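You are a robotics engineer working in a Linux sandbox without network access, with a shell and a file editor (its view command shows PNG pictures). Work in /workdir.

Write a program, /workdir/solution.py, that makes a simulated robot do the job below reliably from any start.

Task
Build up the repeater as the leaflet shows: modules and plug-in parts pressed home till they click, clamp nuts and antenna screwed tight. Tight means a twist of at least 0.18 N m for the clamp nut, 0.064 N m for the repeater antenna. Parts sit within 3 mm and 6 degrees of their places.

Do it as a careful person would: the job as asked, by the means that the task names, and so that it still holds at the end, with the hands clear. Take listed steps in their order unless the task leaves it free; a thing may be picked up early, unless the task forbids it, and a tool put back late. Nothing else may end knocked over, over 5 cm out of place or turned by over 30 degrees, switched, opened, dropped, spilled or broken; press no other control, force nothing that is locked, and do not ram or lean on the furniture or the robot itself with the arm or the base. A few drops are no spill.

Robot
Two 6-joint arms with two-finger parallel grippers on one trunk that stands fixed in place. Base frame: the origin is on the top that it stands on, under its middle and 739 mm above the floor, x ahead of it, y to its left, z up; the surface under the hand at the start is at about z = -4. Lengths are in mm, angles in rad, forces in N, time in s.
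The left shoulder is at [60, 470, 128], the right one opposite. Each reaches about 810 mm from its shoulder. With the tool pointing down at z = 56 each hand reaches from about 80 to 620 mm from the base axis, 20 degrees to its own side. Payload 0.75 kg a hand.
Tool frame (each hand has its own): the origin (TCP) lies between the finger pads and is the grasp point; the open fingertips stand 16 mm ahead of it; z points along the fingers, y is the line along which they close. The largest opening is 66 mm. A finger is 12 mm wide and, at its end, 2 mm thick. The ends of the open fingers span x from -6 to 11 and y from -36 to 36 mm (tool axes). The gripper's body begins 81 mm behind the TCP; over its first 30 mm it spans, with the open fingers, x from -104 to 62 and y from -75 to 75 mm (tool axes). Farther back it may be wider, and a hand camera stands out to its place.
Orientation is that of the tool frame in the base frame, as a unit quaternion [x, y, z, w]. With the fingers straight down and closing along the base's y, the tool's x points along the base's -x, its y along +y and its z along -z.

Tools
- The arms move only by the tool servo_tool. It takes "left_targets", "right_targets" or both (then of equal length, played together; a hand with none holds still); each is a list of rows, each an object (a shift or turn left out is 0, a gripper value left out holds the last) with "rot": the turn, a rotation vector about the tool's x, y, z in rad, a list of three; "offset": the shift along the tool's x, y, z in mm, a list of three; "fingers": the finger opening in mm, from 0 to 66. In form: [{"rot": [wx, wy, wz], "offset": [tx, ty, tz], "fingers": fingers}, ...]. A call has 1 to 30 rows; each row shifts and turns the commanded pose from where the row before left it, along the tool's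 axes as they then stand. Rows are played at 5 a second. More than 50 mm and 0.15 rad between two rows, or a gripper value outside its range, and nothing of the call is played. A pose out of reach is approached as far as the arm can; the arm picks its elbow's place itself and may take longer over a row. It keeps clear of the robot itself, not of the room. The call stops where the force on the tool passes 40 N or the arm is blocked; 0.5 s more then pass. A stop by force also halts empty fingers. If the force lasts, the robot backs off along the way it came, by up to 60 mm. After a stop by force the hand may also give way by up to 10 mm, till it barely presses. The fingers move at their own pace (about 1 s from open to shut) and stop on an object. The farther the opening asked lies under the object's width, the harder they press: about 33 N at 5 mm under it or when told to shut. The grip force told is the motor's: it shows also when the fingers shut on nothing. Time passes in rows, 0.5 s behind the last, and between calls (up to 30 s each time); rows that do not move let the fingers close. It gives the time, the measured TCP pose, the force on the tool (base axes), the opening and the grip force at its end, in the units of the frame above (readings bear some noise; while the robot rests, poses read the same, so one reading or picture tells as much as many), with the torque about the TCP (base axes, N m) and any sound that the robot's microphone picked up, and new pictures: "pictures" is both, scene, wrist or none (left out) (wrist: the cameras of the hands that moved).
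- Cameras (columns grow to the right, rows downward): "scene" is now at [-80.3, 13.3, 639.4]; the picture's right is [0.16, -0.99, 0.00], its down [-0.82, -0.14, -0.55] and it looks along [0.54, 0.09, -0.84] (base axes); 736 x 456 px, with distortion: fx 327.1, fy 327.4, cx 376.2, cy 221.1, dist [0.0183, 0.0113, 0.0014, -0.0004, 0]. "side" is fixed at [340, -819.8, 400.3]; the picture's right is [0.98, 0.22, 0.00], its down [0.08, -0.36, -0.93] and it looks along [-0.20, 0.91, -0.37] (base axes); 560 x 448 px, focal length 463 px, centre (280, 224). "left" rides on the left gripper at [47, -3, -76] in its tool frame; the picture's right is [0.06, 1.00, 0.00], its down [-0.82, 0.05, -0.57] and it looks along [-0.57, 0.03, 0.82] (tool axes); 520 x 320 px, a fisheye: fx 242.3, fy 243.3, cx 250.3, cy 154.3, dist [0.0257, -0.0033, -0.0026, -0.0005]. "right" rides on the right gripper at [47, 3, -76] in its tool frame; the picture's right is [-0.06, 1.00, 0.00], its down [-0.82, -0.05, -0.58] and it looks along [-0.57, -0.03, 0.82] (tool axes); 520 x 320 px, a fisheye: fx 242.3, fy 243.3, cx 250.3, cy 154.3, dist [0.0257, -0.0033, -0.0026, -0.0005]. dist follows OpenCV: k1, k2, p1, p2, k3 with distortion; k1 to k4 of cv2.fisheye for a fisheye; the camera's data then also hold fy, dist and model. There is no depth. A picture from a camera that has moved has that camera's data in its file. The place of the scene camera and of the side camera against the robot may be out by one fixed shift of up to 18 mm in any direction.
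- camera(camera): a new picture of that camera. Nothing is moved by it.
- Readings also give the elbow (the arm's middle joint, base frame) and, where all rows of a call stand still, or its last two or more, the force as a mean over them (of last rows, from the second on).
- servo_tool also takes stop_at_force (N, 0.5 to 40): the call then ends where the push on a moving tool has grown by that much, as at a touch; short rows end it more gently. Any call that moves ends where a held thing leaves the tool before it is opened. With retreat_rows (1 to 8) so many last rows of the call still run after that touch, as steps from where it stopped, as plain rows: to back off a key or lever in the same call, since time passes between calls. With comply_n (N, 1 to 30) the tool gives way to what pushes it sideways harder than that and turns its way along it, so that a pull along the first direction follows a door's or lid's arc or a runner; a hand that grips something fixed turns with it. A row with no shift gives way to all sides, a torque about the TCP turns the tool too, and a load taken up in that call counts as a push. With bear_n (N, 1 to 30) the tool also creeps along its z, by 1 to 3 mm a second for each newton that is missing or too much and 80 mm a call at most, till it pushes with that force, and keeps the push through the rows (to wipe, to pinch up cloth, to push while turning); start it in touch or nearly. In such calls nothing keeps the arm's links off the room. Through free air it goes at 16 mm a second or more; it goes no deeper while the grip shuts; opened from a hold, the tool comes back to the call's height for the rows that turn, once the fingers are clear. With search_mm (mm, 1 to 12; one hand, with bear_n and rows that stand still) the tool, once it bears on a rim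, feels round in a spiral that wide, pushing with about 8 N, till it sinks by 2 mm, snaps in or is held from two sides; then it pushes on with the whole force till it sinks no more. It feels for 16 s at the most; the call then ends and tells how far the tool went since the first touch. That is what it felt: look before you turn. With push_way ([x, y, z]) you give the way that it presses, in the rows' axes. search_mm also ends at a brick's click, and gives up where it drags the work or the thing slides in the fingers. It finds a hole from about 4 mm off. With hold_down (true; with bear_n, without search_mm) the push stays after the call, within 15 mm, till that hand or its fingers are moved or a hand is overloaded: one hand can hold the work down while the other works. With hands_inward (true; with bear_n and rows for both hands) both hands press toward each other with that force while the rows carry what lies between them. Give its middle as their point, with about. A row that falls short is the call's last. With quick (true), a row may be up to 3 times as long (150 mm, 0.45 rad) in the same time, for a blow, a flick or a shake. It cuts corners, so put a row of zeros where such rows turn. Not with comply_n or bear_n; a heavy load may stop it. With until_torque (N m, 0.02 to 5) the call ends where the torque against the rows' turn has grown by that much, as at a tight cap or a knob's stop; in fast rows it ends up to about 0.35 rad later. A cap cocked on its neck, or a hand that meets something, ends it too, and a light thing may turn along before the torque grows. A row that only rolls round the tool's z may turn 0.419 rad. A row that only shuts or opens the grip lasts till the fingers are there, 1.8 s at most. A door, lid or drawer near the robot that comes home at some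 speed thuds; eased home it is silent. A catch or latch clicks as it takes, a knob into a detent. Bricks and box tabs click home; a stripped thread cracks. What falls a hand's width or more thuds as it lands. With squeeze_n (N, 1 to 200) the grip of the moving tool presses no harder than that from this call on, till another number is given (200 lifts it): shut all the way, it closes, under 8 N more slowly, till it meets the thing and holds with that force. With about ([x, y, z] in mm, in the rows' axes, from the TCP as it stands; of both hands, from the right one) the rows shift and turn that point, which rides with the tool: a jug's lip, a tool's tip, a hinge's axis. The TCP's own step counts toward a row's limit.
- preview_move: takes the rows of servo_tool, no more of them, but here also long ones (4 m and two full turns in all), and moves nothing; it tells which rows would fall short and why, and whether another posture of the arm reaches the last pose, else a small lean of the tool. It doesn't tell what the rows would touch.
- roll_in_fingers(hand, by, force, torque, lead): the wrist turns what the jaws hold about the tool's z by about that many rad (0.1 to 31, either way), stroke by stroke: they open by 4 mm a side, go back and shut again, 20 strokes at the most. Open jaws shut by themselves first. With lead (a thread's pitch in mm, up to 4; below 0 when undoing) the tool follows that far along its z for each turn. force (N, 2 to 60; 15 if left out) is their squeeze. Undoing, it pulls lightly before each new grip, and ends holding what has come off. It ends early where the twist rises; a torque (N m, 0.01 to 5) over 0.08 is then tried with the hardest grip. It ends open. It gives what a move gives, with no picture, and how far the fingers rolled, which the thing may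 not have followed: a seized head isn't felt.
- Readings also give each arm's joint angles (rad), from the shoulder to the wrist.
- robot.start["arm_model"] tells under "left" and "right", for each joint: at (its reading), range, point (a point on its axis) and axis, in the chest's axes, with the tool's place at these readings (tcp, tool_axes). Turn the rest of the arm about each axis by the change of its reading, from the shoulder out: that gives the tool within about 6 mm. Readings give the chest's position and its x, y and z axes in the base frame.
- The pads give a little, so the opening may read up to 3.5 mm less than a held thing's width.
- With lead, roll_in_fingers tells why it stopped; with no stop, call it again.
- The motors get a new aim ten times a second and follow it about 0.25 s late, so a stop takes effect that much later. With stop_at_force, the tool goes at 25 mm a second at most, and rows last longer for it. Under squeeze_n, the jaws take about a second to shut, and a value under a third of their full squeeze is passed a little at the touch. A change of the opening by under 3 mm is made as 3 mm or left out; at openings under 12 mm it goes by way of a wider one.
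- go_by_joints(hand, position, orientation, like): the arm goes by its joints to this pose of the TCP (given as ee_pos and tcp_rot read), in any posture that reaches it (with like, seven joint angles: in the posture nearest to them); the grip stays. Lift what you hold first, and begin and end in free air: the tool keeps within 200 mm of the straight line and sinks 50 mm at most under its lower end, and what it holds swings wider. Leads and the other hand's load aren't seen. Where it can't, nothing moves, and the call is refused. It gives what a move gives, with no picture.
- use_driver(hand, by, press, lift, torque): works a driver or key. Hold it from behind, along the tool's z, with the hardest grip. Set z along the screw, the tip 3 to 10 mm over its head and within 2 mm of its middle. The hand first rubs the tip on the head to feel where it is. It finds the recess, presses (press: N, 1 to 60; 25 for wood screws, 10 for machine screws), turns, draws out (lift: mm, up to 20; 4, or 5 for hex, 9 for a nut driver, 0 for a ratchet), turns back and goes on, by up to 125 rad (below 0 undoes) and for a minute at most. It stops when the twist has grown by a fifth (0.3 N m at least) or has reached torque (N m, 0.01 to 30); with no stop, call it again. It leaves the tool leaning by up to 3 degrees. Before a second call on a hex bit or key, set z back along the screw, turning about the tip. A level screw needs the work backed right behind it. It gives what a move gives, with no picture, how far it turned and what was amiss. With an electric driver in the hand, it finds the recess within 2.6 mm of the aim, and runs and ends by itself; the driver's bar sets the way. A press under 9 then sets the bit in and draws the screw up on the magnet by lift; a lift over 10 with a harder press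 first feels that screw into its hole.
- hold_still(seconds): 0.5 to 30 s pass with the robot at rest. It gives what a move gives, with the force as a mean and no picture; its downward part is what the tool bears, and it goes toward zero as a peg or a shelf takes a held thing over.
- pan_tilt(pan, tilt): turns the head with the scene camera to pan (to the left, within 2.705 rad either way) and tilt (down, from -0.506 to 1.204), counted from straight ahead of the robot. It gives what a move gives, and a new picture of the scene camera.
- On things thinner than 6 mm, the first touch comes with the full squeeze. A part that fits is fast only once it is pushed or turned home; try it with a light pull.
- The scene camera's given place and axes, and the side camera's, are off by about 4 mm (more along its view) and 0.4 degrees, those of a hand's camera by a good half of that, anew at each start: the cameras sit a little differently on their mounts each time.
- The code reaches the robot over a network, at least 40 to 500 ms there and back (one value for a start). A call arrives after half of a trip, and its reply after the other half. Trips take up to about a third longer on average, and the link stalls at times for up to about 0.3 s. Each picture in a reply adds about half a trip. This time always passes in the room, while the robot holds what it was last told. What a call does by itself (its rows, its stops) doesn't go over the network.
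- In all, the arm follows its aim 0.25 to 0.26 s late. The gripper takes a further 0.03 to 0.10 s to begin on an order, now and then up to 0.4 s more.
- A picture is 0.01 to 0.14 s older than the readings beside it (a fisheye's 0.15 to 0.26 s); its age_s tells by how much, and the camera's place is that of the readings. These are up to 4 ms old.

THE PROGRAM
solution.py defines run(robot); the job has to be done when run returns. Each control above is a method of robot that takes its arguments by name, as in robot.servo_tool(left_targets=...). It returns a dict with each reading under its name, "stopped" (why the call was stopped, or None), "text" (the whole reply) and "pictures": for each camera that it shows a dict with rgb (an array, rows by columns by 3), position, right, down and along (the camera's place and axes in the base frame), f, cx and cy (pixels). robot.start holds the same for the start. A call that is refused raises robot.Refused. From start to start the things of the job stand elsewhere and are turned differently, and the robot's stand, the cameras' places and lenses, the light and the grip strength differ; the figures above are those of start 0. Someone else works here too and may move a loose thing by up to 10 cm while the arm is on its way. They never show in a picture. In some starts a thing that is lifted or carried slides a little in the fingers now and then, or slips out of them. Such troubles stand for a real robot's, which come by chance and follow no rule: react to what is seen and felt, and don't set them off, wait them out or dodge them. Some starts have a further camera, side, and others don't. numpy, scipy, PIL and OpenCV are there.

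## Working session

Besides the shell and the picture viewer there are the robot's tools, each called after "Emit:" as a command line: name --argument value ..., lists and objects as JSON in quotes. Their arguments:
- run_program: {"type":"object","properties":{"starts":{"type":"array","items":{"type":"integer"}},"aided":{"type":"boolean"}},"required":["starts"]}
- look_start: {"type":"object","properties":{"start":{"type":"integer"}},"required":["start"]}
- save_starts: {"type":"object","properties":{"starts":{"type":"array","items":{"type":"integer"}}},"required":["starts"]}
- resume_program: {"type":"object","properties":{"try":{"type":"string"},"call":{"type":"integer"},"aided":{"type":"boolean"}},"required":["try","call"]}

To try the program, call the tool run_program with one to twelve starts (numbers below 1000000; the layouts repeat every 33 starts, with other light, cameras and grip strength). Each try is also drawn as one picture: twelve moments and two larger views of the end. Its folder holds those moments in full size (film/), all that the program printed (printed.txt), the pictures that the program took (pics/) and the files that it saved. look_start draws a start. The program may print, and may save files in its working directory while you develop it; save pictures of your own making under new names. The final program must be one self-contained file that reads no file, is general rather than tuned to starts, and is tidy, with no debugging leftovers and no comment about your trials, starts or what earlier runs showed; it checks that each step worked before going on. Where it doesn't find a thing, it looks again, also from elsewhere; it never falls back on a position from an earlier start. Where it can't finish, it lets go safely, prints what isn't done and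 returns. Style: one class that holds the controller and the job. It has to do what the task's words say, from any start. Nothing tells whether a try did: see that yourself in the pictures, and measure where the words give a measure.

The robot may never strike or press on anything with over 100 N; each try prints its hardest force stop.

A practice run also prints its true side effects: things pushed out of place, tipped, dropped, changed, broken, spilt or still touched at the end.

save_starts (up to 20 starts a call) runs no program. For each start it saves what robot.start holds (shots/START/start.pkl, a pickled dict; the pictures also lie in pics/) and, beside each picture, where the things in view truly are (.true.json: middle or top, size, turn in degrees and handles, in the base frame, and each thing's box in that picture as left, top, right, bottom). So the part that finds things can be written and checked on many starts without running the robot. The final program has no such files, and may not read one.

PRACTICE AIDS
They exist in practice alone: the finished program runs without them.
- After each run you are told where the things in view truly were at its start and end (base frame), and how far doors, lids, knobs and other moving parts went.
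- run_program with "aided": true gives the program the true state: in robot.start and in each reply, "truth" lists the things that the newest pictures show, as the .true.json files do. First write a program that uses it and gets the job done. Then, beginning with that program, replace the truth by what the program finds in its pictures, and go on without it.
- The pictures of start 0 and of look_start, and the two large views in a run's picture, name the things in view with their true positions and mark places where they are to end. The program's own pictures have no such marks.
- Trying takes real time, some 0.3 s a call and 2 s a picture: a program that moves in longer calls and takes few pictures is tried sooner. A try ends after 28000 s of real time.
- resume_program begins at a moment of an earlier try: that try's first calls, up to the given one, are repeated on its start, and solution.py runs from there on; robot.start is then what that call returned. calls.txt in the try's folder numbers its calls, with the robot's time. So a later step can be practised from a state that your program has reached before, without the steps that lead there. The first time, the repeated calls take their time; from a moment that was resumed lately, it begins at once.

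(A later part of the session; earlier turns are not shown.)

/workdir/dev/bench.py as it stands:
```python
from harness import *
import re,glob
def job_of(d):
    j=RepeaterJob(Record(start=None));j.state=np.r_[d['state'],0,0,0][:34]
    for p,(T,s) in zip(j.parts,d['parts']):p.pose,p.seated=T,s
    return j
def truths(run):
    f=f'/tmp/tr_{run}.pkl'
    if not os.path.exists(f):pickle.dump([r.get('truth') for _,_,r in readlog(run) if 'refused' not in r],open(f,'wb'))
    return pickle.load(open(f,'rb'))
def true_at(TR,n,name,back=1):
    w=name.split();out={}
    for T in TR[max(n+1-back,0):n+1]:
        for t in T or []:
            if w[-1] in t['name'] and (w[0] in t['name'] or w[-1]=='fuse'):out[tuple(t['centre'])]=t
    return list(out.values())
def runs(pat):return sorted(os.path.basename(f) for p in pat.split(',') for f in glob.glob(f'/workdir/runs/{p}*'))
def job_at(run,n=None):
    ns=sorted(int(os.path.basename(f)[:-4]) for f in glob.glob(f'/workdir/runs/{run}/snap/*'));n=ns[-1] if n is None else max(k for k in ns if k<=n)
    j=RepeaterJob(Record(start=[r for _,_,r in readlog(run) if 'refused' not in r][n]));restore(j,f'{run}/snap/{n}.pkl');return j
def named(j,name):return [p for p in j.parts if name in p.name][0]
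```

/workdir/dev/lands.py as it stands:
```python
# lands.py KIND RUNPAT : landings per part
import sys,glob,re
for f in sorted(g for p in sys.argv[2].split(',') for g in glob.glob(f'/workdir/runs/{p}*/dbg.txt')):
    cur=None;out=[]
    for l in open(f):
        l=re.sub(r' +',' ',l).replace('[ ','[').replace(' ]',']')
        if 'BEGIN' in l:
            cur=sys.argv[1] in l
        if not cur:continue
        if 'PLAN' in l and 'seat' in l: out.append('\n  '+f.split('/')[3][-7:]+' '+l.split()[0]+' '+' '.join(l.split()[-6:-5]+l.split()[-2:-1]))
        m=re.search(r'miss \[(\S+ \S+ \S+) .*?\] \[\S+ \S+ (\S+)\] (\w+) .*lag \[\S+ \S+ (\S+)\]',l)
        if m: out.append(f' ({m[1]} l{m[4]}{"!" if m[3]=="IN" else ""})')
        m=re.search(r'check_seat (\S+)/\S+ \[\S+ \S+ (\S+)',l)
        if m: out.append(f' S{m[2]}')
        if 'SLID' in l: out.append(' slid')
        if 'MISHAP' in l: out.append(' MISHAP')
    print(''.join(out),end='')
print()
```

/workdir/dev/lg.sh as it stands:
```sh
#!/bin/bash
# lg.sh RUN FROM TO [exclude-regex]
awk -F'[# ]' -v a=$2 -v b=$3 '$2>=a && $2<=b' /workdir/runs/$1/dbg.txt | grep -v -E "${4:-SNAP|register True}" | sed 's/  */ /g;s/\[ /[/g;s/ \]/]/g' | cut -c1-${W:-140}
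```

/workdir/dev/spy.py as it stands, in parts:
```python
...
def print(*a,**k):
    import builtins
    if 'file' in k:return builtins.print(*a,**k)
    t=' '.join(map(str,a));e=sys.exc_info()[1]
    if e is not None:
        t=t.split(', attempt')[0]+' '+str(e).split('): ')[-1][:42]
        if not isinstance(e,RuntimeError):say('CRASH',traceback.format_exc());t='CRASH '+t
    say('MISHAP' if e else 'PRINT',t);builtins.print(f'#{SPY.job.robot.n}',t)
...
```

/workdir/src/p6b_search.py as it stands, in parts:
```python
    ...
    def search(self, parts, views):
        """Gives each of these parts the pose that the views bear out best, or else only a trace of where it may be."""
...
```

Emit:
run_program --starts '[283,284,288,290,291,293,294,295,296]' --aided true

```text
start 283: the program ran to its end; ended at 1952 s after 782 calls; force stops 0; side effects: none; picture: runs/030_start283/film.png
truly, at the start (base frame, mm): clamp bar middle [207.0, 140.0, 16.0], turned -91.0 degrees; power module middle [421.0, 500.0, 15.0], turned -5.0 degrees; receiver module middle [377.0, 404.0, 29.0], turned -94.0 degrees; control module middle [285.0, 567.0, 15.0], turned -177.0 degrees; transmitter module middle [84.0, 283.0, 15.0], turned 88.0 degrees; orange link plug middle [63.0, -134.0, 5.0], turned 131.0 degrees; white link plug middle [578.0, -204.0, 5.0], turned 75.0 degrees; black link plug middle [125.0, -60.0, 5.0], turned 54.0 degrees; purple channel crystal middle [159.0, -161.0, 5.0], turned -155.0 degrees; teal channel crystal middle [182.0, -98.0, 5.0], turned 16.0 degrees; pink channel crystal middle [195.0, -26.0, 5.0], turned -24.0 degrees; brown channel crystal middle [443.0, 42.0, 5.0], turned -73.0 degrees; blade fuse middle [479.0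, -289.0, 4.0], turned -123.0 degrees; blade fuse middle [487.0, -157.0, 4.0], turned -21.0 degrees; plan key middle [249.0, -227.0, 30.0], turned -91.0 degrees; squelch knob middle [406.0, -277.0, 8.0], turned -108.0 degrees
truly, at the end (base frame, mm): clamp bar middle [373.0, 160.0, 76.0], turned -91.0 degrees; power module middle [330.0, 240.0, 41.0], turned -91.0 degrees; receiver module middle [328.0, 188.0, 41.0], turned -91.0 degrees; control module middle [327.0, 136.0, 46.0], turned -91.0 degrees; transmitter module middle [326.0, 84.0, 41.0], turned -91.0 degrees; orange link plug middle [281.0, 215.0, 76.0], turned 88.0 degrees; white link plug middle [280.0, 163.0, 76.0], turned 89.0 degrees; black link plug middle [279.0, 111.0, 76.0], turned 88.0 degrees; purple channel crystal middle [312.0, 188.0, 79.0], turned 89.0 degrees; teal channel crystal middle [342.0, 187.0, 79.0], turned 88.0 degrees; pink channel crystal middle [310.0, 84.0, 79.0], turned 89.0 degrees; brown channel crystal middle [340.0, 84.0, 79.0], turned 88.0 degrees; blade fuse middle [314.0, 240.0, 77.0], turned -90.0 degrees; blade fuse middle [344.0, 239.0, 77.0], turned 89.0 degrees; plan key middle [311.0, 136.0, 84.0], turned 88.0 degrees; squelch knob middle [341.0, 136.0, 80.0], turned 159.0 degrees
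#782 The repeater is built up.

start 284: the program ran to its end; ended at 2075 s after 782 calls; force stops 0; side effects: none; picture: runs/030_start284/film.png
truly, at the start (base frame, mm): clamp bar middle [249.0, 22.0, 13.0], turned -82.0 degrees; power module middle [425.0, 436.0, 12.0], turned -149.0 degrees; receiver module middle [227.0, 284.0, 12.0], turned -145.0 degrees; control module middle [234.0, 520.0, 12.0], turned -155.0 degrees; transmitter module middle [470.0, 286.0, 12.0], turned 0.0 degrees; orange link plug middle [411.0, -376.0, 2.0], turned 11.0 degrees; white link plug middle [563.0, -385.0, 2.0], turned 103.0 degrees; black link plug middle [605.0, -204.0, 2.0], turned 31.0 degrees; purple channel crystal middle [504.0, -77.0, 1.0], turned 54.0 degrees; teal channel crystal middle [195.0, 38.0, 1.0], turned -150.0 degrees; pink channel crystal middle [268.0, -202.0, 1.0], turned -142.0 degrees; brown channel crystal middle [483.0, 65.0, 1.0], turned -20.0 degrees; blade fuse middle [255.0, -289.0, 0.0], turned 4.0 degrees; blade fuse middle [540.0, -191.0, 0.0], turned -90.0 degrees; plan key middle [343.0, -320.0, 27.0], turned -84.0 degrees; squelch knob middle [262.0, -120.0, 5.0], turned 150.0 degrees
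truly, at the end (base frame, mm): clamp bar middle [418.0, 79.0, 73.0], turned 96.0 degrees; power module middle [364.0, 152.0, 38.0], turned -84.0 degrees; receiver module middle [370.0, 101.0, 38.0], turned -84.0 degrees; control module middle [375.0, 49.0, 43.0], turned -84.0 degrees; transmitter module middle [380.0, -3.0, 38.0], turned -84.0 degrees; orange link plug middle [319.0, 121.0, 73.0], turned 96.0 degrees; white link plug middle [325.0, 70.0, 73.0], turned 97.0 degrees; black link plug middle [330.0, 18.0, 73.0], turned 96.0 degrees; purple channel crystal middle [354.0, 99.0, 76.0], turned 96.0 degrees; teal channel crystal middle [384.0, 102.0, 76.0], turned 96.0 degrees; pink channel crystal middle [364.0, -5.0, 76.0], turned 96.0 degrees; brown channel crystal middle [394.0, -1.0, 76.0], turned 95.0 degrees; blade fuse middle [348.0, 150.0, 74.0], turned 96.0 degrees; blade fuse middle [378.0, 154.0, 74.0], turned 96.0 degrees; plan key middle [359.0, 47.0, 81.0], turned 95.0 degrees; squelch knob middle [389.0, 50.0, 77.0], turned -126.0 degrees
#782 The repeater is built up.

start 288: the program ran to its end; ended at 4035 s after 1306 calls; force stops 1, the hardest at 45 N; side effects: none; picture: runs/030_start288/film.png
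truly, at the start (base frame, mm): clamp bar middle [252.0, 185.0, 8.0], turned -93.0 degrees; power module middle [455.0, 568.0, 7.0], turned 14.0 degrees; receiver module middle [431.0, 425.0, 7.0], turned -54.0 degrees; control module middle [323.0, 597.0, 7.0], turned -3.0 degrees; transmitter module middle [284.0, 458.0, 7.0], turned 96.0 degrees; orange link plug middle [138.0, -41.0, -3.0], turned 128.0 degrees; white link plug middle [469.0, 30.0, -3.0], turned -14.0 degrees; black link plug middle [503.0, -60.0, -3.0], turned -3.0 degrees; purple channel crystal middle [117.0, -226.0, -4.0], turned -90.0 degrees; teal channel crystal middle [483.0, 121.0, -4.0], turned 128.0 degrees; pink channel crystal middle [239.0, -87.0, -4.0], turned 173.0 degrees; brown channel crystal middle [176.0, 68.0, -4.0], turned -176.0 degrees; blade fuse middle [206.0, -200.0, -5.0], turned 135.0 degrees; blade fuse middle [502.0, -223.0, -5.0], turned -1.0 degrees; plan key middle [275.0, -191.0, 22.0], turned -94.0 degrees; squelch knob middle [526.0, -149.0, 0.0], turned -157.0 degrees
truly, at the end (base frame, mm): clamp bar middle [421.0, 189.0, 67.0], turned -94.0 degrees; power module middle [381.0, 270.0, 32.0], turned -94.0 degrees; receiver module middle [377.0, 218.0, 32.0], turned -94.0 degrees; control module middle [374.0, 166.0, 37.0], turned -94.0 degrees; transmitter module middle [370.0, 114.0, 33.0], turned -94.0 degrees; orange link plug middle [331.0, 247.0, 68.0], turned 86.0 degrees; white link plug middle [328.0, 195.0, 68.0], turned 86.0 degrees; black link plug middle [324.0, 143.0, 68.0], turned 86.0 degrees; purple channel crystal middle [361.0, 219.0, 71.0], turned 86.0 degrees; teal channel crystal middle [391.0, 217.0, 70.0], turned 86.0 degrees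; pink channel crystal middle [354.0, 115.0, 71.0], turned 86.0 degrees; brown channel crystal middle [384.0, 113.0, 71.0], turned 86.0 degrees; blade fuse middle [395.0, 269.0, 68.0], turned 86.0 degrees; blade fuse middle [365.0, 271.0, 69.0], turned 86.0 degrees; plan key middle [358.0, 167.0, 76.0], turned -93.0 degrees; squelch knob middle [388.0, 165.0, 72.0], turned 92.0 degrees
#499 rear fuse it has slid too far in the fingers
#624 purple crystal it is not where it was
#743 squelch knob the force on the tool passed its limit at 
#776 squelch knob it does not stand in its seat
#894 squelch knob it is not seen
#940 squelch knob it is not seen
#961 squelch knob it is not seen
#1221 antenna it does not go in
#1306 The repeater is built up.

start 290: the program ran to its end; ended at 2166 s after 796 calls; force stops 0; side effects: none; picture: runs/030_start290/film.png
truly, at the start (base frame, mm): clamp bar middle [226.0, 142.0, 13.0], turned -88.0 degrees; power module middle [394.0, 379.0, 12.0], turned 8.0 degrees; receiver module middle [186.0, 358.0, 12.0], turned 123.0 degrees; control module middle [547.0, 431.0, 12.0], turned -172.0 degrees; transmitter module middle [347.0, 546.0, 12.0], turned 89.0 degrees; orange link plug middle [521.0, -157.0, 2.0], turned 24.0 degrees; white link plug middle [557.0, -256.0, 2.0], turned -11.0 degrees; black link plug middle [146.0, -92.0, 2.0], turned 23.0 degrees; purple channel crystal middle [286.0, -19.0, 2.0], turned 66.0 degrees; teal channel crystal middle [160.0, 28.0, 2.0], turned -140.0 degrees; pink channel crystal middle [473.0, -102.0, 2.0], turned 40.0 degrees; brown channel crystal middle [492.0, -260.0, 2.0], turned -23.0 degrees; blade fuse middle [87.0, -192.0, 1.0], turned -90.0 degrees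; blade fuse middle [460.0, -53.0, 1.0], turned -93.0 degrees; plan key middle [251.0, -244.0, 27.0], turned -93.0 degrees; squelch knob middle [168.0, -30.0, 5.0], turned 103.0 degrees
truly, at the end (base frame, mm): clamp bar middle [387.0, 140.0, 73.0], turned -93.0 degrees; power module middle [345.0, 220.0, 38.0], turned -93.0 degrees; receiver module middle [342.0, 168.0, 38.0], turned -93.0 degrees; control module middle [340.0, 116.0, 43.0], turned -93.0 degrees; transmitter module middle [337.0, 64.0, 38.0], turned -93.0 degrees; orange link plug middle [296.0, 196.0, 73.0], turned 87.0 degrees; white link plug middle [293.0, 144.0, 73.0], turned 87.0 degrees; black link plug middle [290.0, 92.0, 73.0], turned 87.0 degrees; purple channel crystal middle [327.0, 169.0, 76.0], turned 87.0 degrees; teal channel crystal middle [356.0, 167.0, 76.0], turned 87.0 degrees; pink channel crystal middle [321.0, 65.0, 76.0], turned 88.0 degrees; brown channel crystal middle [351.0, 63.0, 76.0], turned 87.0 degrees; blade fuse middle [329.0, 220.0, 74.0], turned -93.0 degrees; blade fuse middle [359.0, 219.0, 75.0], turned -92.0 degrees; plan key middle [324.0, 117.0, 81.0], turned -94.0 degrees; squelch knob middle [354.0, 115.0, 77.0], turned -112.0 degrees
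#796 The repeater is built up.

start 291: the program ran to its end; ended at 2341 s after 867 calls; force stops 0; side effects: none; picture: runs/030_start291/film.png
truly, at the start (base frame, mm): clamp bar middle [218.0, 23.0, 9.0], turned -91.0 degrees; power module middle [229.0, 352.0, 8.0], turned -65.0 degrees; receiver module middle [85.0, 210.0, 8.0], turned -88.0 degrees; control module middle [401.0, 488.0, 8.0], turned -62.0 degrees; transmitter module middle [398.0, 305.0, 8.0], turned -60.0 degrees; orange link plug middle [133.0, -85.0, -2.0], turned 141.0 degrees; white link plug middle [533.0, -272.0, -2.0], turned -82.0 degrees; black link plug middle [221.0, -171.0, -2.0], turned -54.0 degrees; purple channel crystal middle [458.0, -98.0, -3.0], turned -46.0 degrees; teal channel crystal middle [132.0, -25.0, -3.0], turned 13.0 degrees; pink channel crystal middle [106.0, -300.0, -3.0], turned -57.0 degrees; brown channel crystal middle [122.0, -222.0, -3.0], turned 9.0 degrees; blade fuse middle [293.0, -151.0, -4.0], turned 7.0 degrees; blade fuse middle [215.0, -404.0, -4.0], turned -34.0 degrees; plan key middle [283.0, -379.0, 23.0], turned -88.0 degrees; squelch knob middle [521.0, -348.0, 1.0], turned -115.0 degrees
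truly, at the end (base frame, mm): clamp bar middle [384.0, 16.0, 68.0], turned -88.0 degrees; power module middle [337.0, 92.0, 33.0], turned -88.0 degrees; receiver module middle [339.0, 40.0, 33.0], turned -88.0 degrees; control module middle [340.0, -12.0, 38.0], turned -88.0 degrees; transmitter module middle [342.0, -64.0, 34.0], turned -88.0 degrees; orange link plug middle [290.0, 64.0, 69.0], turned 92.0 degrees; white link plug middle [291.0, 13.0, 69.0], turned 91.0 degrees; black link plug middle [293.0, -40.0, 69.0], turned 92.0 degrees; purple channel crystal middle [323.0, 39.0, 72.0], turned 92.0 degrees; teal channel crystal middle [353.0, 40.0, 71.0], turned 92.0 degrees; pink channel crystal middle [326.0, -65.0, 72.0], turned 91.0 degrees; brown channel crystal middle [356.0, -64.0, 72.0], turned 92.0 degrees; blade fuse middle [321.0, 91.0, 69.0], turned 93.0 degrees; blade fuse middle [351.0, 93.0, 70.0], turned 91.0 degrees; plan key middle [324.0, -13.0, 77.0], turned -89.0 degrees; squelch knob middle [354.0, -12.0, 73.0], turned -72.0 degrees
#683 squelch knob it does not stand in its seat
#867 The repeater is built up.

start 293: the program ran to its end; ended at 1935 s after 770 calls; force stops 0; side effects: none; picture: runs/030_start293/film.png
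truly, at the start (base frame, mm): clamp bar middle [179.0, 129.0, 12.0], turned -93.0 degrees; power module middle [74.0, 141.0, 11.0], turned 148.0 degrees; receiver module middle [295.0, 410.0, 11.0], turned 2.0 degrees; control module middle [341.0, 598.0, 11.0], turned -145.0 degrees; transmitter module middle [447.0, 435.0, 11.0], turned -14.0 degrees; orange link plug middle [197.0, -198.0, 1.0], turned 97.0 degrees; white link plug middle [531.0, -300.0, 1.0], turned 16.0 degrees; black link plug middle [130.0, -207.0, 1.0], turned 139.0 degrees; purple channel crystal middle [206.0, -47.0, 0.0], turned -64.0 degrees; teal channel crystal middle [598.0, -181.0, 0.0], turned -11.0 degrees; pink channel crystal middle [222.0, 84.0, 0.0], turned -160.0 degrees; brown channel crystal middle [223.0, -15.0, 0.0], turned 2.0 degrees; blade fuse middle [138.0, -38.0, -1.0], turned 82.0 degrees; blade fuse middle [424.0, 128.0, -1.0], turned 81.0 degrees; plan key middle [252.0, -276.0, 26.0], turned -90.0 degrees; squelch knob middle [273.0, -97.0, 22.0], turned -161.0 degrees
truly, at the end (base frame, mm): clamp bar middle [366.0, 115.0, 72.0], turned -90.0 degrees; power module middle [320.0, 192.0, 37.0], turned -90.0 degrees; receiver module middle [320.0, 140.0, 37.0], turned -90.0 degrees; control module middle [321.0, 88.0, 42.0], turned -90.0 degrees; transmitter module middle [321.0, 36.0, 37.0], turned -90.0 degrees; orange link plug middle [272.0, 166.0, 72.0], turned 90.0 degrees; white link plug middle [273.0, 114.0, 72.0], turned 90.0 degrees; black link plug middle [273.0, 62.0, 72.0], turned 91.0 degrees; purple channel crystal middle [304.0, 140.0, 75.0], turned 90.0 degrees; teal channel crystal middle [334.0, 141.0, 75.0], turned 90.0 degrees;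 pink channel crystal middle [305.0, 36.0, 75.0], turned 90.0 degrees; brown channel crystal middle [335.0, 37.0, 75.0], turned 91.0 degrees; blade fuse middle [304.0, 192.0, 73.0], turned 90.0 degrees; blade fuse middle [334.0, 192.0, 73.0], turned 90.0 degrees; plan key middle [305.0, 88.0, 80.0], turned -90.0 degrees; squelch knob middle [335.0, 88.0, 76.0], turned 79.0 degrees
#191 left clamp nut the held thing left the tool; the commande
#770 The repeater is built up.

start 294: the program ran to its end; ended at 1963 s after 772 calls; force stops 0; side effects: none; picture: runs/030_start294/film.png
truly, at the start (base frame, mm): clamp bar middle [210.0, 76.0, 9.0], turned -115.0 degrees; power module middle [418.0, 370.0, 22.0], turned -112.0 degrees; receiver module middle [283.0, 279.0, 8.0], turned 82.0 degrees; control module middle [553.0, 403.0, 8.0], turned -12.0 degrees; transmitter module middle [260.0, 401.0, 8.0], turned 121.0 degrees; orange link plug middle [211.0, -89.0, -2.0], turned 153.0 degrees; white link plug middle [666.0, -248.0, -2.0], turned 171.0 degrees; black link plug middle [574.0, -343.0, -2.0], turned -13.0 degrees; purple channel crystal middle [476.0, 70.0, -2.0], turned -6.0 degrees; teal channel crystal middle [194.0, -262.0, -2.0], turned -72.0 degrees; pink channel crystal middle [92.0, -111.0, -2.0], turned -105.0 degrees; brown channel crystal middle [554.0, -265.0, -2.0], turned -24.0 degrees; blade fuse middle [502.0, -368.0, -3.0], turned 100.0 degrees; blade fuse middle [310.0, -367.0, -3.0], turned -75.0 degrees; plan key middle [273.0, -299.0, 23.0], turned -93.0 degrees; squelch knob middle [489.0, -173.0, 1.0], turned 124.0 degrees
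truly, at the end (base frame, mm): clamp bar middle [412.0, 83.0, 69.0], turned -94.0 degrees; power module middle [371.0, 164.0, 34.0], turned -94.0 degrees; receiver module middle [368.0, 112.0, 34.0], turned -93.0 degrees; control module middle [365.0, 60.0, 39.0], turned -93.0 degrees; transmitter module middle [362.0, 8.0, 34.0], turned -93.0 degrees; orange link plug middle [322.0, 141.0, 69.0], turned 86.0 degrees; white link plug middle [318.0, 89.0, 69.0], turned 86.0 degrees; black link plug middle [315.0, 37.0, 69.0], turned 87.0 degrees; purple channel crystal middle [352.0, 113.0, 72.0], turned 86.0 degrees; teal channel crystal middle [382.0, 111.0, 72.0], turned 86.0 degrees; pink channel crystal middle [346.0, 9.0, 72.0], turned 87.0 degrees; brown channel crystal middle [376.0, 7.0, 72.0], turned 87.0 degrees; blade fuse middle [385.0, 163.0, 71.0], turned 86.0 degrees; blade fuse middle [355.0, 164.0, 70.0], turned 87.0 degrees; plan key middle [349.0, 61.0, 77.0], turned -92.0 degrees; squelch knob middle [379.0, 59.0, 73.0], turned 166.0 degrees
#298 right clamp nut the fingers are blocked
#772 The repeater is built up.

start 295: the program ran to its end; ended at 1954 s after 782 calls; force stops 0; side effects: none; picture: runs/030_start295/film.png
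truly, at the start (base frame, mm): clamp bar middle [135.0, 179.0, 9.0], turned -75.0 degrees; power module middle [379.0, 478.0, 8.0], turned 135.0 degrees; receiver module middle [266.0, 382.0, 8.0], turned -169.0 degrees; control module middle [218.0, 657.0, 8.0], turned 170.0 degrees; transmitter module middle [35.0, 222.0, 8.0], turned -155.0 degrees; orange link plug middle [537.0, -144.0, -2.0], turned 54.0 degrees; white link plug middle [382.0, -293.0, -2.0], turned 3.0 degrees; black link plug middle [223.0, -300.0, -2.0], turned -83.0 degrees; purple channel crystal middle [301.0, -294.0, -2.0], turned -72.0 degrees; teal channel crystal middle [399.0, 288.0, -2.0], turned 162.0 degrees; pink channel crystal middle [87.0, -152.0, -2.0], turned -90.0 degrees; brown channel crystal middle [481.0, -89.0, -2.0], turned -96.0 degrees; blade fuse middle [189.0, 240.0, -3.0], turned -77.0 degrees; blade fuse middle [213.0, -106.0, -3.0], turned 69.0 degrees; plan key middle [274.0, -237.0, 23.0], turned -83.0 degrees; squelch knob middle [119.0, 19.0, 1.0], turned -13.0 degrees
truly, at the end (base frame, mm): clamp bar middle [344.0, 164.0, 69.0], turned -83.0 degrees; power module middle [290.0, 235.0, 34.0], turned -83.0 degrees; receiver module middle [296.0, 184.0, 34.0], turned -83.0 degrees; control module middle [302.0, 132.0, 39.0], turned -83.0 degrees; transmitter module middle [308.0, 80.0, 34.0], turned -83.0 degrees; orange link plug middle [245.0, 204.0, 69.0], turned 97.0 degrees; white link plug middle [251.0, 152.0, 70.0], turned 97.0 degrees; black link plug middle [258.0, 100.0, 70.0], turned 97.0 degrees; purple channel crystal middle [280.0, 182.0, 72.0], turned -84.0 degrees; teal channel crystal middle [310.0, 185.0, 72.0], turned 96.0 degrees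; pink channel crystal middle [292.0, 78.0, 73.0], turned 96.0 degrees; brown channel crystal middle [322.0, 82.0, 73.0], turned 97.0 degrees; blade fuse middle [304.0, 237.0, 71.0], turned 97.0 degrees; blade fuse middle [274.0, 233.0, 70.0], turned -83.0 degrees; plan key middle [286.0, 130.0, 78.0], turned -84.0 degrees; squelch knob middle [316.0, 134.0, 73.0], turned 27.0 degrees
#782 The repeater is built up.

start 296: the program ran to its end; ended at 2515 s after 1115 calls; force stops 0; side effects: none; picture: runs/030_start296/film.png
truly, at the start (base frame, mm): clamp bar middle [261.0, 80.0, 9.0], turned -82.0 degrees; power module middle [156.0, 256.0, 8.0], turned 23.0 degrees; receiver module middle [285.0, 264.0, 22.0], turned -91.0 degrees; control module middle [432.0, 366.0, 8.0], turned 60.0 degrees; transmitter module middle [280.0, 530.0, 8.0], turned -60.0 degrees; orange link plug middle [164.0, -288.0, -2.0], turned -96.0 degrees; white link plug middle [273.0, -230.0, -2.0], turned -91.0 degrees; black link plug middle [195.0, -197.0, -2.0], turned -115.0 degrees; purple channel crystal middle [216.0, -49.0, -3.0], turned 78.0 degrees; teal channel crystal middle [667.0, -241.0, -3.0], turned 98.0 degrees; pink channel crystal middle [561.0, -202.0, -3.0], turned 167.0 degrees; brown channel crystal middle [309.0, -135.0, -3.0], turned -82.0 degrees; blade fuse middle [260.0, -101.0, -4.0], turned 78.0 degrees; blade fuse middle [489.0, 48.0, -4.0], turned -90.0 degrees; plan key middle [337.0, -354.0, 23.0], turned -85.0 degrees; squelch knob middle [252.0, -354.0, 1.0], turned 48.0 degrees
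truly, at the end (base frame, mm): clamp bar middle [417.0, 42.0, 69.0], turned 93.0 degrees; power module middle [367.0, 118.0, 34.0], turned -87.0 degrees; receiver module middle [370.0, 66.0, 34.0], turned -87.0 degrees; control module middle [373.0, 14.0, 39.0], turned -87.0 degrees; transmitter module middle [376.0, -38.0, 34.0], turned -87.0 degrees; orange link plug middle [321.0, 89.0, 69.0], turned 94.0 degrees; white link plug middle [324.0, 37.0, 69.0], turned 93.0 degrees; black link plug middle [326.0, -15.0, 69.0], turned 94.0 degrees; purple channel crystal middle [354.0, 65.0, 72.0], turned 93.0 degrees; teal channel crystal middle [384.0, 67.0, 72.0], turned 93.0 degrees; pink channel crystal middle [360.0, -39.0, 72.0], turned 93.0 degrees; brown channel crystal middle [390.0, -37.0, 72.0], turned 92.0 degrees; blade fuse middle [351.0, 117.0, 70.0], turned 93.0 degrees; blade fuse middle [381.0, 118.0, 70.0], turned 93.0 degrees; plan key middle [357.0, 13.0, 77.0], turned -87.0 degrees; squelch knob middle [387.0, 15.0, 73.0], turned 157.0 degrees
#815 antenna it does not go in
#902 antenna it does not go in
#989 antenna it does not go in
#1115 The repeater is built up.
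```

```bash
cd /workdir; python dev/lands.py antenna 030 | cut -c1-330; W=150 dev/lg.sh 030_start296 730 760 "SNAP"
```

```text
  tart283 #715 right -15>-15 (0. 0.7 4.1 l2.4!) S4.6 S2.7
  tart284 #705 right -15>-15 slid (1.1 2.8 8.1 l7.2) (1.3 1.9 8.3 l7.) slid (0.2 0.1 4.4 l3.7!) S6.2 S6.
  tart288 #1143 right -31>60 slid slid (0.8 -0.7 6.6 l5.1) (-1.7 3. 7.9 l9.) (0.3 -0. 5.4 l2.9) (0.5 -0.1 5.7 l4.2) (-1.5 2.8 8.2 l8.1) (0.3 -0.9 7.1 l7.2) (-0.5 6. 8. l5.5) (-1.4 2.2 6.4 l6.9) (1.3 2.6 6.6 l5.2) (-1.7 -0. 8.5 l5.3) slid (0.4 -2.3 -4.2 l7.1) (3.2 1.2 -4.2 l-5.2) (1.1 2. -4.8 l-5.7) (-0.7 -3.5 -4. l-5.3) MISHAP
  tart288 #1235 left -31>60 slid (2.1 1. 9.8 l6.7) (0.5 0.6 4.3 l3.9!) S4.3 S3.6
  tart290 #729 right -15>-15 slid (-0. 0.5 4.1 l3.1!) S3. S0.
  tart291 #786 right -14>-15 slid (0.3 3.2 5. l4.6) slid (-0.9 -4. 8.6 l7.6) (0.5 0.4 6.1 l3.8) slid (0.2 -1. 1.5 l4.7!) S5.6 S7.2
  tart293 #701 right -15>-15 slid (0.5 0.7 3.5 l2.!) S4.4 S5.5
  tart294 #697 right -15>-15 slid (0.1 3.3 5.9 l3.9) (-0.4 -2.5 10.1 l8.6) slid (0.1 -0.2 4.4 l4.2!) S6.5 S5.4
  tart295 #700 right -15>-15 (-1.2 1.7 8.9 l8.2) slid (-1.1 -2.1 9. l8.) (0.3 0.3 5.5 l3.9) slid (0.4 0.8 5. l4.3!) S7.7 S3.9
  tart296 #735 right -15>-15 slid (0.3 0.4 7.1 l7.7) (-0.7 -1.8 10.9 l10.7) slid (-0.9 1.8 10.8 l11.3) (0.4 -1. 11. l9.) slid (0.6 3.3 7.4 l7.1) (-0.7 -2. 11.6 l9.7) slid (-1.1 5.5 11.7 l10.1) slid (-0. -3.3 11.8 l10.4) (-2.2 -0.3 12.1 l8.9) (0.4 -0.8 12. l8.6) (-0.1 3.2 12.2 l10.2) (0.6 -1.9 12.1 l8.8) slid (0.9 5. 8.1 l6.4) sl
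  tart296 #825 right -31>60 slid (0.2 0.3 6.2 l5.4) slid (0.2 0.5 6.1 l5.4) (0.2 0.4 7.1 l5.1) slid (0. 0.1 7.1 l6.) (0.1 0.1 7.3 l5.8) (0. 0.1 7.2 l5.9) slid (-0.4 -0.1 7.6 l6.) (-0.1 0.1 7.8 l6.6) (-0.2 0.2 7.8 l6.7) (-1.8 -1.7 8.1 l6.7) slid (-0.4 0. 7.6 l6.8) (-0.3 -0.2 8. l6.7) (-0.1 -0.1 7.7 l6.9) slid (-0.4 -0. 8.3 l6.9) 
  tart296 #912 right -32>60 slid (-0.1 0.1 5.9 l5.2) slid (-0. 0.2 6.1 l4.9) (2.6 3.2 10.1 l8.8) (-0.4 -1.9 10.3 l7.7) (2.1 1.4 9.9 l7.4) (-0. 0.2 6.5 l3.6) (1.1 1.3 10.2 l7.5) slid (0.1 0.2 6.9 l4.) (3.1 -0.1 10.7 l8.) (-0. 2.9 10.9 l7.9) (-0.1 0.1 7.1 l5.1) slid (-0.1 0.2 7. l4.2) (2.2 -0.5 11.1 l7.4) (-0.2 0.1 7.3 l3.9) MISHA
  tart296 #999 left -31>60 (1.2 2.4 9.5 l8.3) (0.2 -0.2 5.5 l4.) (-0.7 1.2 9.6 l7.6) (0.7 -2.5 9.6 l7.9) (0.7 3.7 9.4 l7.6) (-0. -2.3 9.6 l7.6) (0.4 -0.1 5.8 l4.1) (0.6 -0.2 5.5 l3.8) (0.4 2.2 9.6 l7.4) (0.6 -0.1 5.2 l3.8!) S5.5 S5.6
#730 1788 fingers 22 -> 21.9 off [0.1 -0. -0.5] moved [0. 0. 0.] 0.0
#731 1791 register True [0.95, 0.98, 0.93, 0.78, 0.9, 0.74] [18.0, 76.0, 32.0, 5.0, 21.0, 26.0] [0. 0. -0.1 -0. -0. 0.] [0.1 0.5 -0.1 0.5 -0.2 0.1]
#731 1791 check_seat 0.96/27 [0.1 -0.4 0.4 -0.6 0.1 0.6]
#731 1791 DONE plan key
#731 1791 BEGIN antenna
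#733 1803 register True [0.0, 0.97, 0.0, 0.0, 0.0, 0.91] [0.0, 65.0, 0.0, 0.0, 0.0, 12.0] [0.2 -0.2 0.1 0. -0. -0.1] [0.1 0.6 -0.1 0.5 -0.3 0.1]
#733 1803 inspect antenna right 0.83 False [393. 85. 47.] [-0. 0.1 1.] [0.96]
#735 1816 register True-few [0.0, 0.96, 0.0, 0.0, 0.0, 0.0] [0.0, 66.0, 0.0, 0.0, 0.0, 0.0] [0.1 0.2 0.4 0. -0.1 -0.] [0.2 0.5 -0.1 0.6 -0.4 0.1]
#735 1816 inspect antenna right 0.76 True [393. 89. 48.] [0. -0. 1.] [0.91, 0.8]
#735 1816 PLAN antenna right w12 c0.1 g0.0 -15>-15 seat
#737 1828 approach 0.82/51 [272.9 141.4 -43.1 0.1 0.1 -19.9]
#739 1832 settle [-2.6 -0.4 -4.6] [5.6 1.1 2.2]
#742 1837 fingers 0 -> 12.2 off [-1.6 1. 1.] moved [-0.1 -0.1 -0.4] 33.2
#743 1839 grip 0.85/68 [0.2 0. 0.3 -2.4 -0.4 0.]
#744 1842 register True [0.93, 0.98, 0.89, 0.74, 0.89, 0.88] [14.0, 56.0, 8.0, 8.0, 9.0, 14.0] [0. -0.1 -0.1 -0. 0. -0.] [0.2 0.4 -0.1 0.5 -0.4 0.1]
#744 1842 grip 0.90/68 [0.2 0.1 0.1 -1.9 -0.3 0.]
#745 1844 register True [0.91, 0.98, 0.49, 0.86, 0.92, 0.9] [10.0, 57.0, 1.0, 7.0, 12.0, 16.0] [0. -0.3 2. 0.1 -0.1 -0.] [0.3 0.4 -0.2 0.4 -0.4 0.1]
#745 1844 grip 0.92/68 [0.3 0.2 0.2 -1.9 -0.2 0.]
#748 1850 register True [0.0, 0.98, 0.0, 0.87, 0.92, 0.94] [0.0, 60.0, 0.0, 7.0, 12.0, 18.0] [0.2 -0. -0.5 -0. 0. -0.] [0.3 0.2 -0.2 0.5 -0.4 0.1]
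#748 1850 SLID 0.88/67 [0.3 -0. 1.1 -5.2 -0.4 0.]
#748 1850 miss [0.3 0.4 7.1 -2.6 0.3 -0.2] [5.7 5.5 17.4] out aim [0. 0.] lag [0.5 1.9 7.7]
#753 1858 register True [0.91, 0.98, 0.5, 0.87, 0.93, 0.91] [10.0, 60.0, 1.0, 8.0, 13.0, 16.0] [0.1 0. -0.6 -0. 0.1 -0.1] [0.3 0. -0.2 0.5 -0.3 0.1]
#753 1858 grip 0.87/67 [0.2 -0.1 0.1 -0.5 -0.6 -0.]
#753 1858 miss [-0.7 -1.8 10.9 0.2 -0.1 -0.1] [-1.4 -0.3 17.7] out aim [-0.2 -1.] lag [-0. -0.2 10.7]
#758 1866 register True [0.47, 0.98, 0.67, 0.84, 0.92, 0.9] [1.0, 69.0, 2.0, 8.0, 13.0, 17.0] [-0.2 0.1 -0.2 -0. 0. 0.1] [0.3 0.1 -0.3 0.5 -0.3 0.1]
#758 1866 SLID 0.87/67 [0.3 -1.4 -0.2 -2.6 -0.8 0.]
#758 1866 miss [-0.9 1.8 10.8 -1.6 0.6 -0.6] [2.8 2.2 19.4] out aim [-0.8 1.] lag [0.6 3.5 11.3]
```

```bash
cd /workdir && cat > dev/turns.py <<'EOF'
# turns.py RUNPAT: rad turned till first stop, final torques
import sys,glob,re
for f in sorted(g for p in sys.argv[1].split(',') for g in glob.glob(f'/workdir/runs/{p}*/dbg.txt')):
    out=f.split('/')[3][-3:];S=[]
    for l in open(f):
        m=re.search(r'stroke (\S+) (\S+) (True|False) (\S+) \[.*?\] \[.*?\] (\S+)',l)
        if m:S.append((float(m[1]),m[3]=='True',float(m[4]),float(m[5])))
        if S and re.search('DONE|MISHAP',l):
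            out+=f" | {l.split()[3][:3]} {sum(s[2] for s in S if s[0]>2):.0f}+{'/'.join(f'{s[2]:.1f}' for s in S if s[0]==1)} t{max([abs(s[3]) for s in S if s[0]<1] or [0]):.2f}{'X' if 'MISHAP' in l else ''}";S=[]
    print(out)
EOF
python dev/turns.py 030; W=150 dev/lg.sh 030_start288 728 790 "SNAP|register True|host|neighbour" | head -50
```

```text
283 | lef 42+0.4 t0.28 | rig 36+1.0/0.9 t0.45 | ant 19+0.1 t0.27
284 | lef 41+0.8 t0.34 | rig 37+0.9 t0.16 | ant 19+0.1 t0.20
288 | lef 41+0.4 t0.37 | rig 37+0.9 t0.30 | ant 19+0.2 t0.20
290 | lef 41+0.7 t0.46 | rig 36+1.0/1.0/0.1 t0.37 | ant 19+0.2 t0.26
291 | lef 41+0.7 t0.30 | rig 36+1.0/0.9 t0.26 | ant 19+0.1 t0.23
293 | lef 41+0.7 t0.49 | rig 36+1.0/0.7 t0.46 | ant 19+0.1 t0.32
294 | lef 41+0.9 t0.35 | rig 37+1.0/0.8 t0.19 | ant 19+0.2 t0.23
295 | lef 41+0.9 t0.40 | rig 36+1.0/0.5 t0.27 | ant 19+0.1 t0.31
296 | lef 41+0.3 t0.40 | rig 33+1.0/1.0/1.0/1.0/1.0/0.8 t0.38 | ant 19+0.2 t0.28
#728 1859 inspect squelch knob right 0.83 True [329. 178. 7.] [0. -0. 1.] [0.83]
#728 1859 PLAN squelch knob right w20 c3.5 g0.3 45>45 seat
#729 1862 approach 0.88/29 [300.7 162.8 -73.2 0.1 -0.2 -55.4]
#732 1867 fingers 0 -> 18.9 off [-1.9 -0.2 -0.9] moved [0.5 0.3 -0.2] 22.4
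#733 1869 grip 0.88/31 [0.7 -0.6 1.3 0.1 -0. -0.]
#735 1882 SLID 0.71/31 [0.3 -0.1 1.2 0.6 0.3 0.]
#736 1884 SLID 0.71/31 [0.3 -0.2 1.9 -0.6 -0.4 -0.]
#738 1896 servo_tool: stopped in row 3 (right hand): it sank and bears again, or i | the right tool went since the first touch: [-0.2, -0.3, -2.9] / s
#740 1898 grip 0.69/31 [0.3 -0.3 1.7 -0. 0.2 0.]
#740 1898 miss [-1.6 1.1 3.8 1.5 3.3 -2.3] [-0.2 1.3 2.9] IN aim [0. 0.] lag [0.2 -0.1 -0.3]
#741 1899 push right 13 [0.1 0.5 2.6] [-0.3 0.1 16.6]
#742 1901 push right 18 [0.2 0.5 2.4] [-1. 2.7 28.8]
#743 1902 servo_tool: stopped in row 4 (right hand): the force on the tool passed | stopped in row 4 (right hand): the force on the tool passed its li
#743 1902 MISHAP squelch knob the force on the tool passed its limit at 
#745 1905 CALL lay_down
#747 1913 grip 0.87/31 [0.3 -0.1 0.7 0. -0.1 -0.1]
#751 1918 fingers 32 -> 31.7 off [-0.5 0.1 -0.1] moved [-0.4 0.2 0.5] 0.0
#753 1923 inspect squelch knob right 0.86 True [261. -142. 7.] [-0. -0. 1.] [0.86]
#753 1923 PLAN squelch knob left w20 c0.0 g0.0 -0>0 seat
#758 1942 approach 0.88/28 [234.3 -157.9 -73.3 0.3 -0.6 -145.3]
#761 1947 fingers 0 -> 18.6 off [-0.8 0.4 -0.2] moved [-0. 0.3 -1.8] 23.1
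#762 1949 grip 0.72/34 [-0.5 0. 1.6 0.4 -0.2 -0.1]
#763 1954 grip 0.70/34 [-0.3 0.8 0.7 0.4 -0. 0.]
#764 1956 grip 0.78/34 [-0.3 0.9 0.8 0.6 0. 0.]
#766 1966 servo_tool: stopped in row 3 (left hand): it sank and bears again, or is | the left tool went since the first touch: [2.6, -0.3, -9.4] / sto
#768 1968 SLID 0.65/34 [-0.6 1.1 0.3 0.4 -0.1 -0.]
#768 1968 miss [-0.6 1.2 -1.4 -0.9 0.1 -0.2] [0. -0.9 3.9] IN aim [0. 0.] lag [0.1 0.1 0.2]
#769 1969 push left 13 [-0.4 0.4 -1.5] [0.5 0.1 3.8]
#770 1971 push left 18 [-0.4 0.4 -1.5] [0.6 -1. 7.]
#771 1972 push left 23 [-0.4 0.4 -1.6] [-4.9 3.7 7.8]
#772 1973 push left 28 [-0.4 0.4 -1.7] [-0.6 -0.9 11.2]
#773 1974 SLID 0.64/34 [-0. -0.2 0.5 0.1 0.2 0.]
#773 1974 miss [-0.9 1. -1.6 -1. 0.6 -0.] [4.8 -4. 8.2] IN aim [0. 0.] lag [0.1 0. 0.2]
#775 1977 fingers 23 -> 23.0 off [0.1 0. 0.1] moved [0. 0. 0.] 0.1
#776 1980 check_seat 0.49/29 [-2.2 4.2 2.3 -1.5 -6. -0.1]
#776 1980 MISHAP squelch knob it does not stand in its seat
#778 1983 inspect squelch knob left 0.33 False [29. 22. 82.] [0. -1. 0.] [0.57]
#780 1997 SEARCH squelch knob [24. 15. 83.] .31 .66*
#781 2002 inspect squelch knob left 0.38 True [18. 17. 82.] [0. 0. 1.] [0.41]
#782 2007 inspect squelch knob left 0.39 False [24. 16. 82.] [0. -1. 0.] [0.37, 0.43]
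#782 2007 SEARCH squelch knob [-126. 59. 106.] .22 .42 .47 .48 .23 .00 .14 .00 .36 .00 .13 .00 .43 .00 .31 .31 .25 .12 .14 .17 .14 .11 .18 .09 .13 .17
#783 2016 inspect squelch knob left 0.33 False [-122. 58. 105.] [0. -1. -0.] [0.33]
#783 2016 CALL survey
```

```bash
cd /workdir/dev && python cr.py 5 260 60+ "030_start288:knob:776:782:check_seat,rec" "030_start291:knob:683:700:check_seat,rec" "030_start288:knob:1100:1140:check_seat,rec"; W=130 ./lg.sh 030_start288 1110 1140 "SNAP|register True|host|neighbour" | tail -12; W=150 ./lg.sh 030_start291 668 700 "SNAP|register True|host|neighbour"
```

```text
11
#1128 3675 grip 0.71/27 [-0.5 -0. 0.1 0.2 0.6 -0.2]
#1129 3677 grip 0.71/27 [-0.8 0.1 0.7 0.3 0.1 -0.1]
#1132 3682 grip 0.71/27 [-0.9 0.1 1.2 0.2 0.3 0.]
#1132 3682 miss [1.1 -0.3 5.8 -0. -0.3 0.2] [-1.3 3. 13.] IN aim [0. 0.] lag [0.7 -0.3 3.2]
#1133 3684 push left 13 [-0. 0.3 5.7] [0.5 2. 12.7]
#1134 3685 push left 18 [-0. 0.8 5.1] [5.4 -2.6 14.8]
#1135 3686 servo_tool: None | heard: snap
#1135 3686 push left 23 [0.3 0.9 -0.4] [1.9 2.1 25.9]
#1137 3689 fingers 13 -> 13.1 off [0. -0.1 0.1] moved [-0.3 -0.6 -0.3] 0.0
#1138 3691 check_seat 0.91/22 [1.5 -0.1 -1.1 -0.5 -1.7 1.3]
#1138 3691 DONE plan key
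#1138 3691 BEGIN antenna
#669 1728 SLID 0.58/33 [0.3 0.7 0.3 -0.4 -0.1 0.]
#669 1728 miss [1.3 3.5 5.5 -0.1 -0.7 -1.3] [6.1 9. 6.8] IN aim [0. 0.] lag [-0. 0. 0.3]
#670 1730 push right 13 [0. -0.1 5.6] [-3.2 -5.1 11.3]
#671 1731 push right 18 [0. -0.3 5.6] [4. 6.3 19.8]
#672 1732 push right 23 [1.6 -3.4 -4.6] [-1. -2.2 13.9]
#673 1734 SLID 0.66/34 [2.2 1.2 5.2 1.5 -0.7 0.]
#673 1734 miss [5.4 5. -4.9 0.8 -2.1 -1.7] [0.1 -1.1 6.5] out aim [0. 0.] lag [-0.2 0. -0.]
#677 1757 servo_tool: None | the right tool went since the first touch: [-2.0, -0.3, -2.1]
#679 1759 SLID 0.66/35 [6.3 6.3 15.8 0.3 -0.9 0.]
#679 1759 miss [1.8 3.3 -10.8 1.5 -0.2 -0.4] [5.9 9.7 8.4] IN aim [0. 0.] lag [0.1 0.1 0.1]
#680 1761 SLID 0.51/34 [2.5 0.7 10.1 0.1 0.6 -0.]
#680 1761 miss [2.4 2.7 -5. 1.6 0.4 -0.6] [-1.8 -1.4 4.9] IN aim [0. 0.] lag [-0. 0.1 0.2]
#682 1764 fingers 22 -> 22.4 off [-0.2 -0.1 -0.1] moved [0.5 0.5 0.1] 0.0
#683 1766 check_seat 0.69/13 [5.5 6.3 -6.8 -1.2 1. -0.2]
#683 1766 MISHAP squelch knob it does not stand in its seat
#685 1770 inspect squelch knob right 0.46 False [28. 31. 82.] [0. -1. -0.] [0.6]
#686 1775 inspect squelch knob right 0.66 True [34. 24. 81.] [-0. 1. 0.] [0.7, 0.66]
#691 1799 SEARCH squelch knob [49. -125. 21.] .47 .00 .22 .02 .57* .58 .21 .00 .26 .00 .23 .00 .27 .00 .18 .00 .18 .00 .32 .17 .17 .00 .26 .60 .27 .17
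#692 1807 inspect squelch knob left 0.70 False [52. -129. 21.] [-0. -1. 0.] [0.7]
#696 1826 inspect squelch knob right 0.45 True [52. -129. 21.] [-0. -1. 0.] [0.67, 0.22]
#696 1826 SEARCH squelch knob [-56. -3. 49.] .47 .00 .23 .02 .22 .00 .26 .00 .27 .00 .23 .00 .18 .00 .20 .00 .37 .23 .23 .11 .21 .00 .26 .59* .31 .17 
#700 1850 inspect squelch knob left 0.41 False [-54. -3. 49.] [-0. -1. 0.] [0.55]
```

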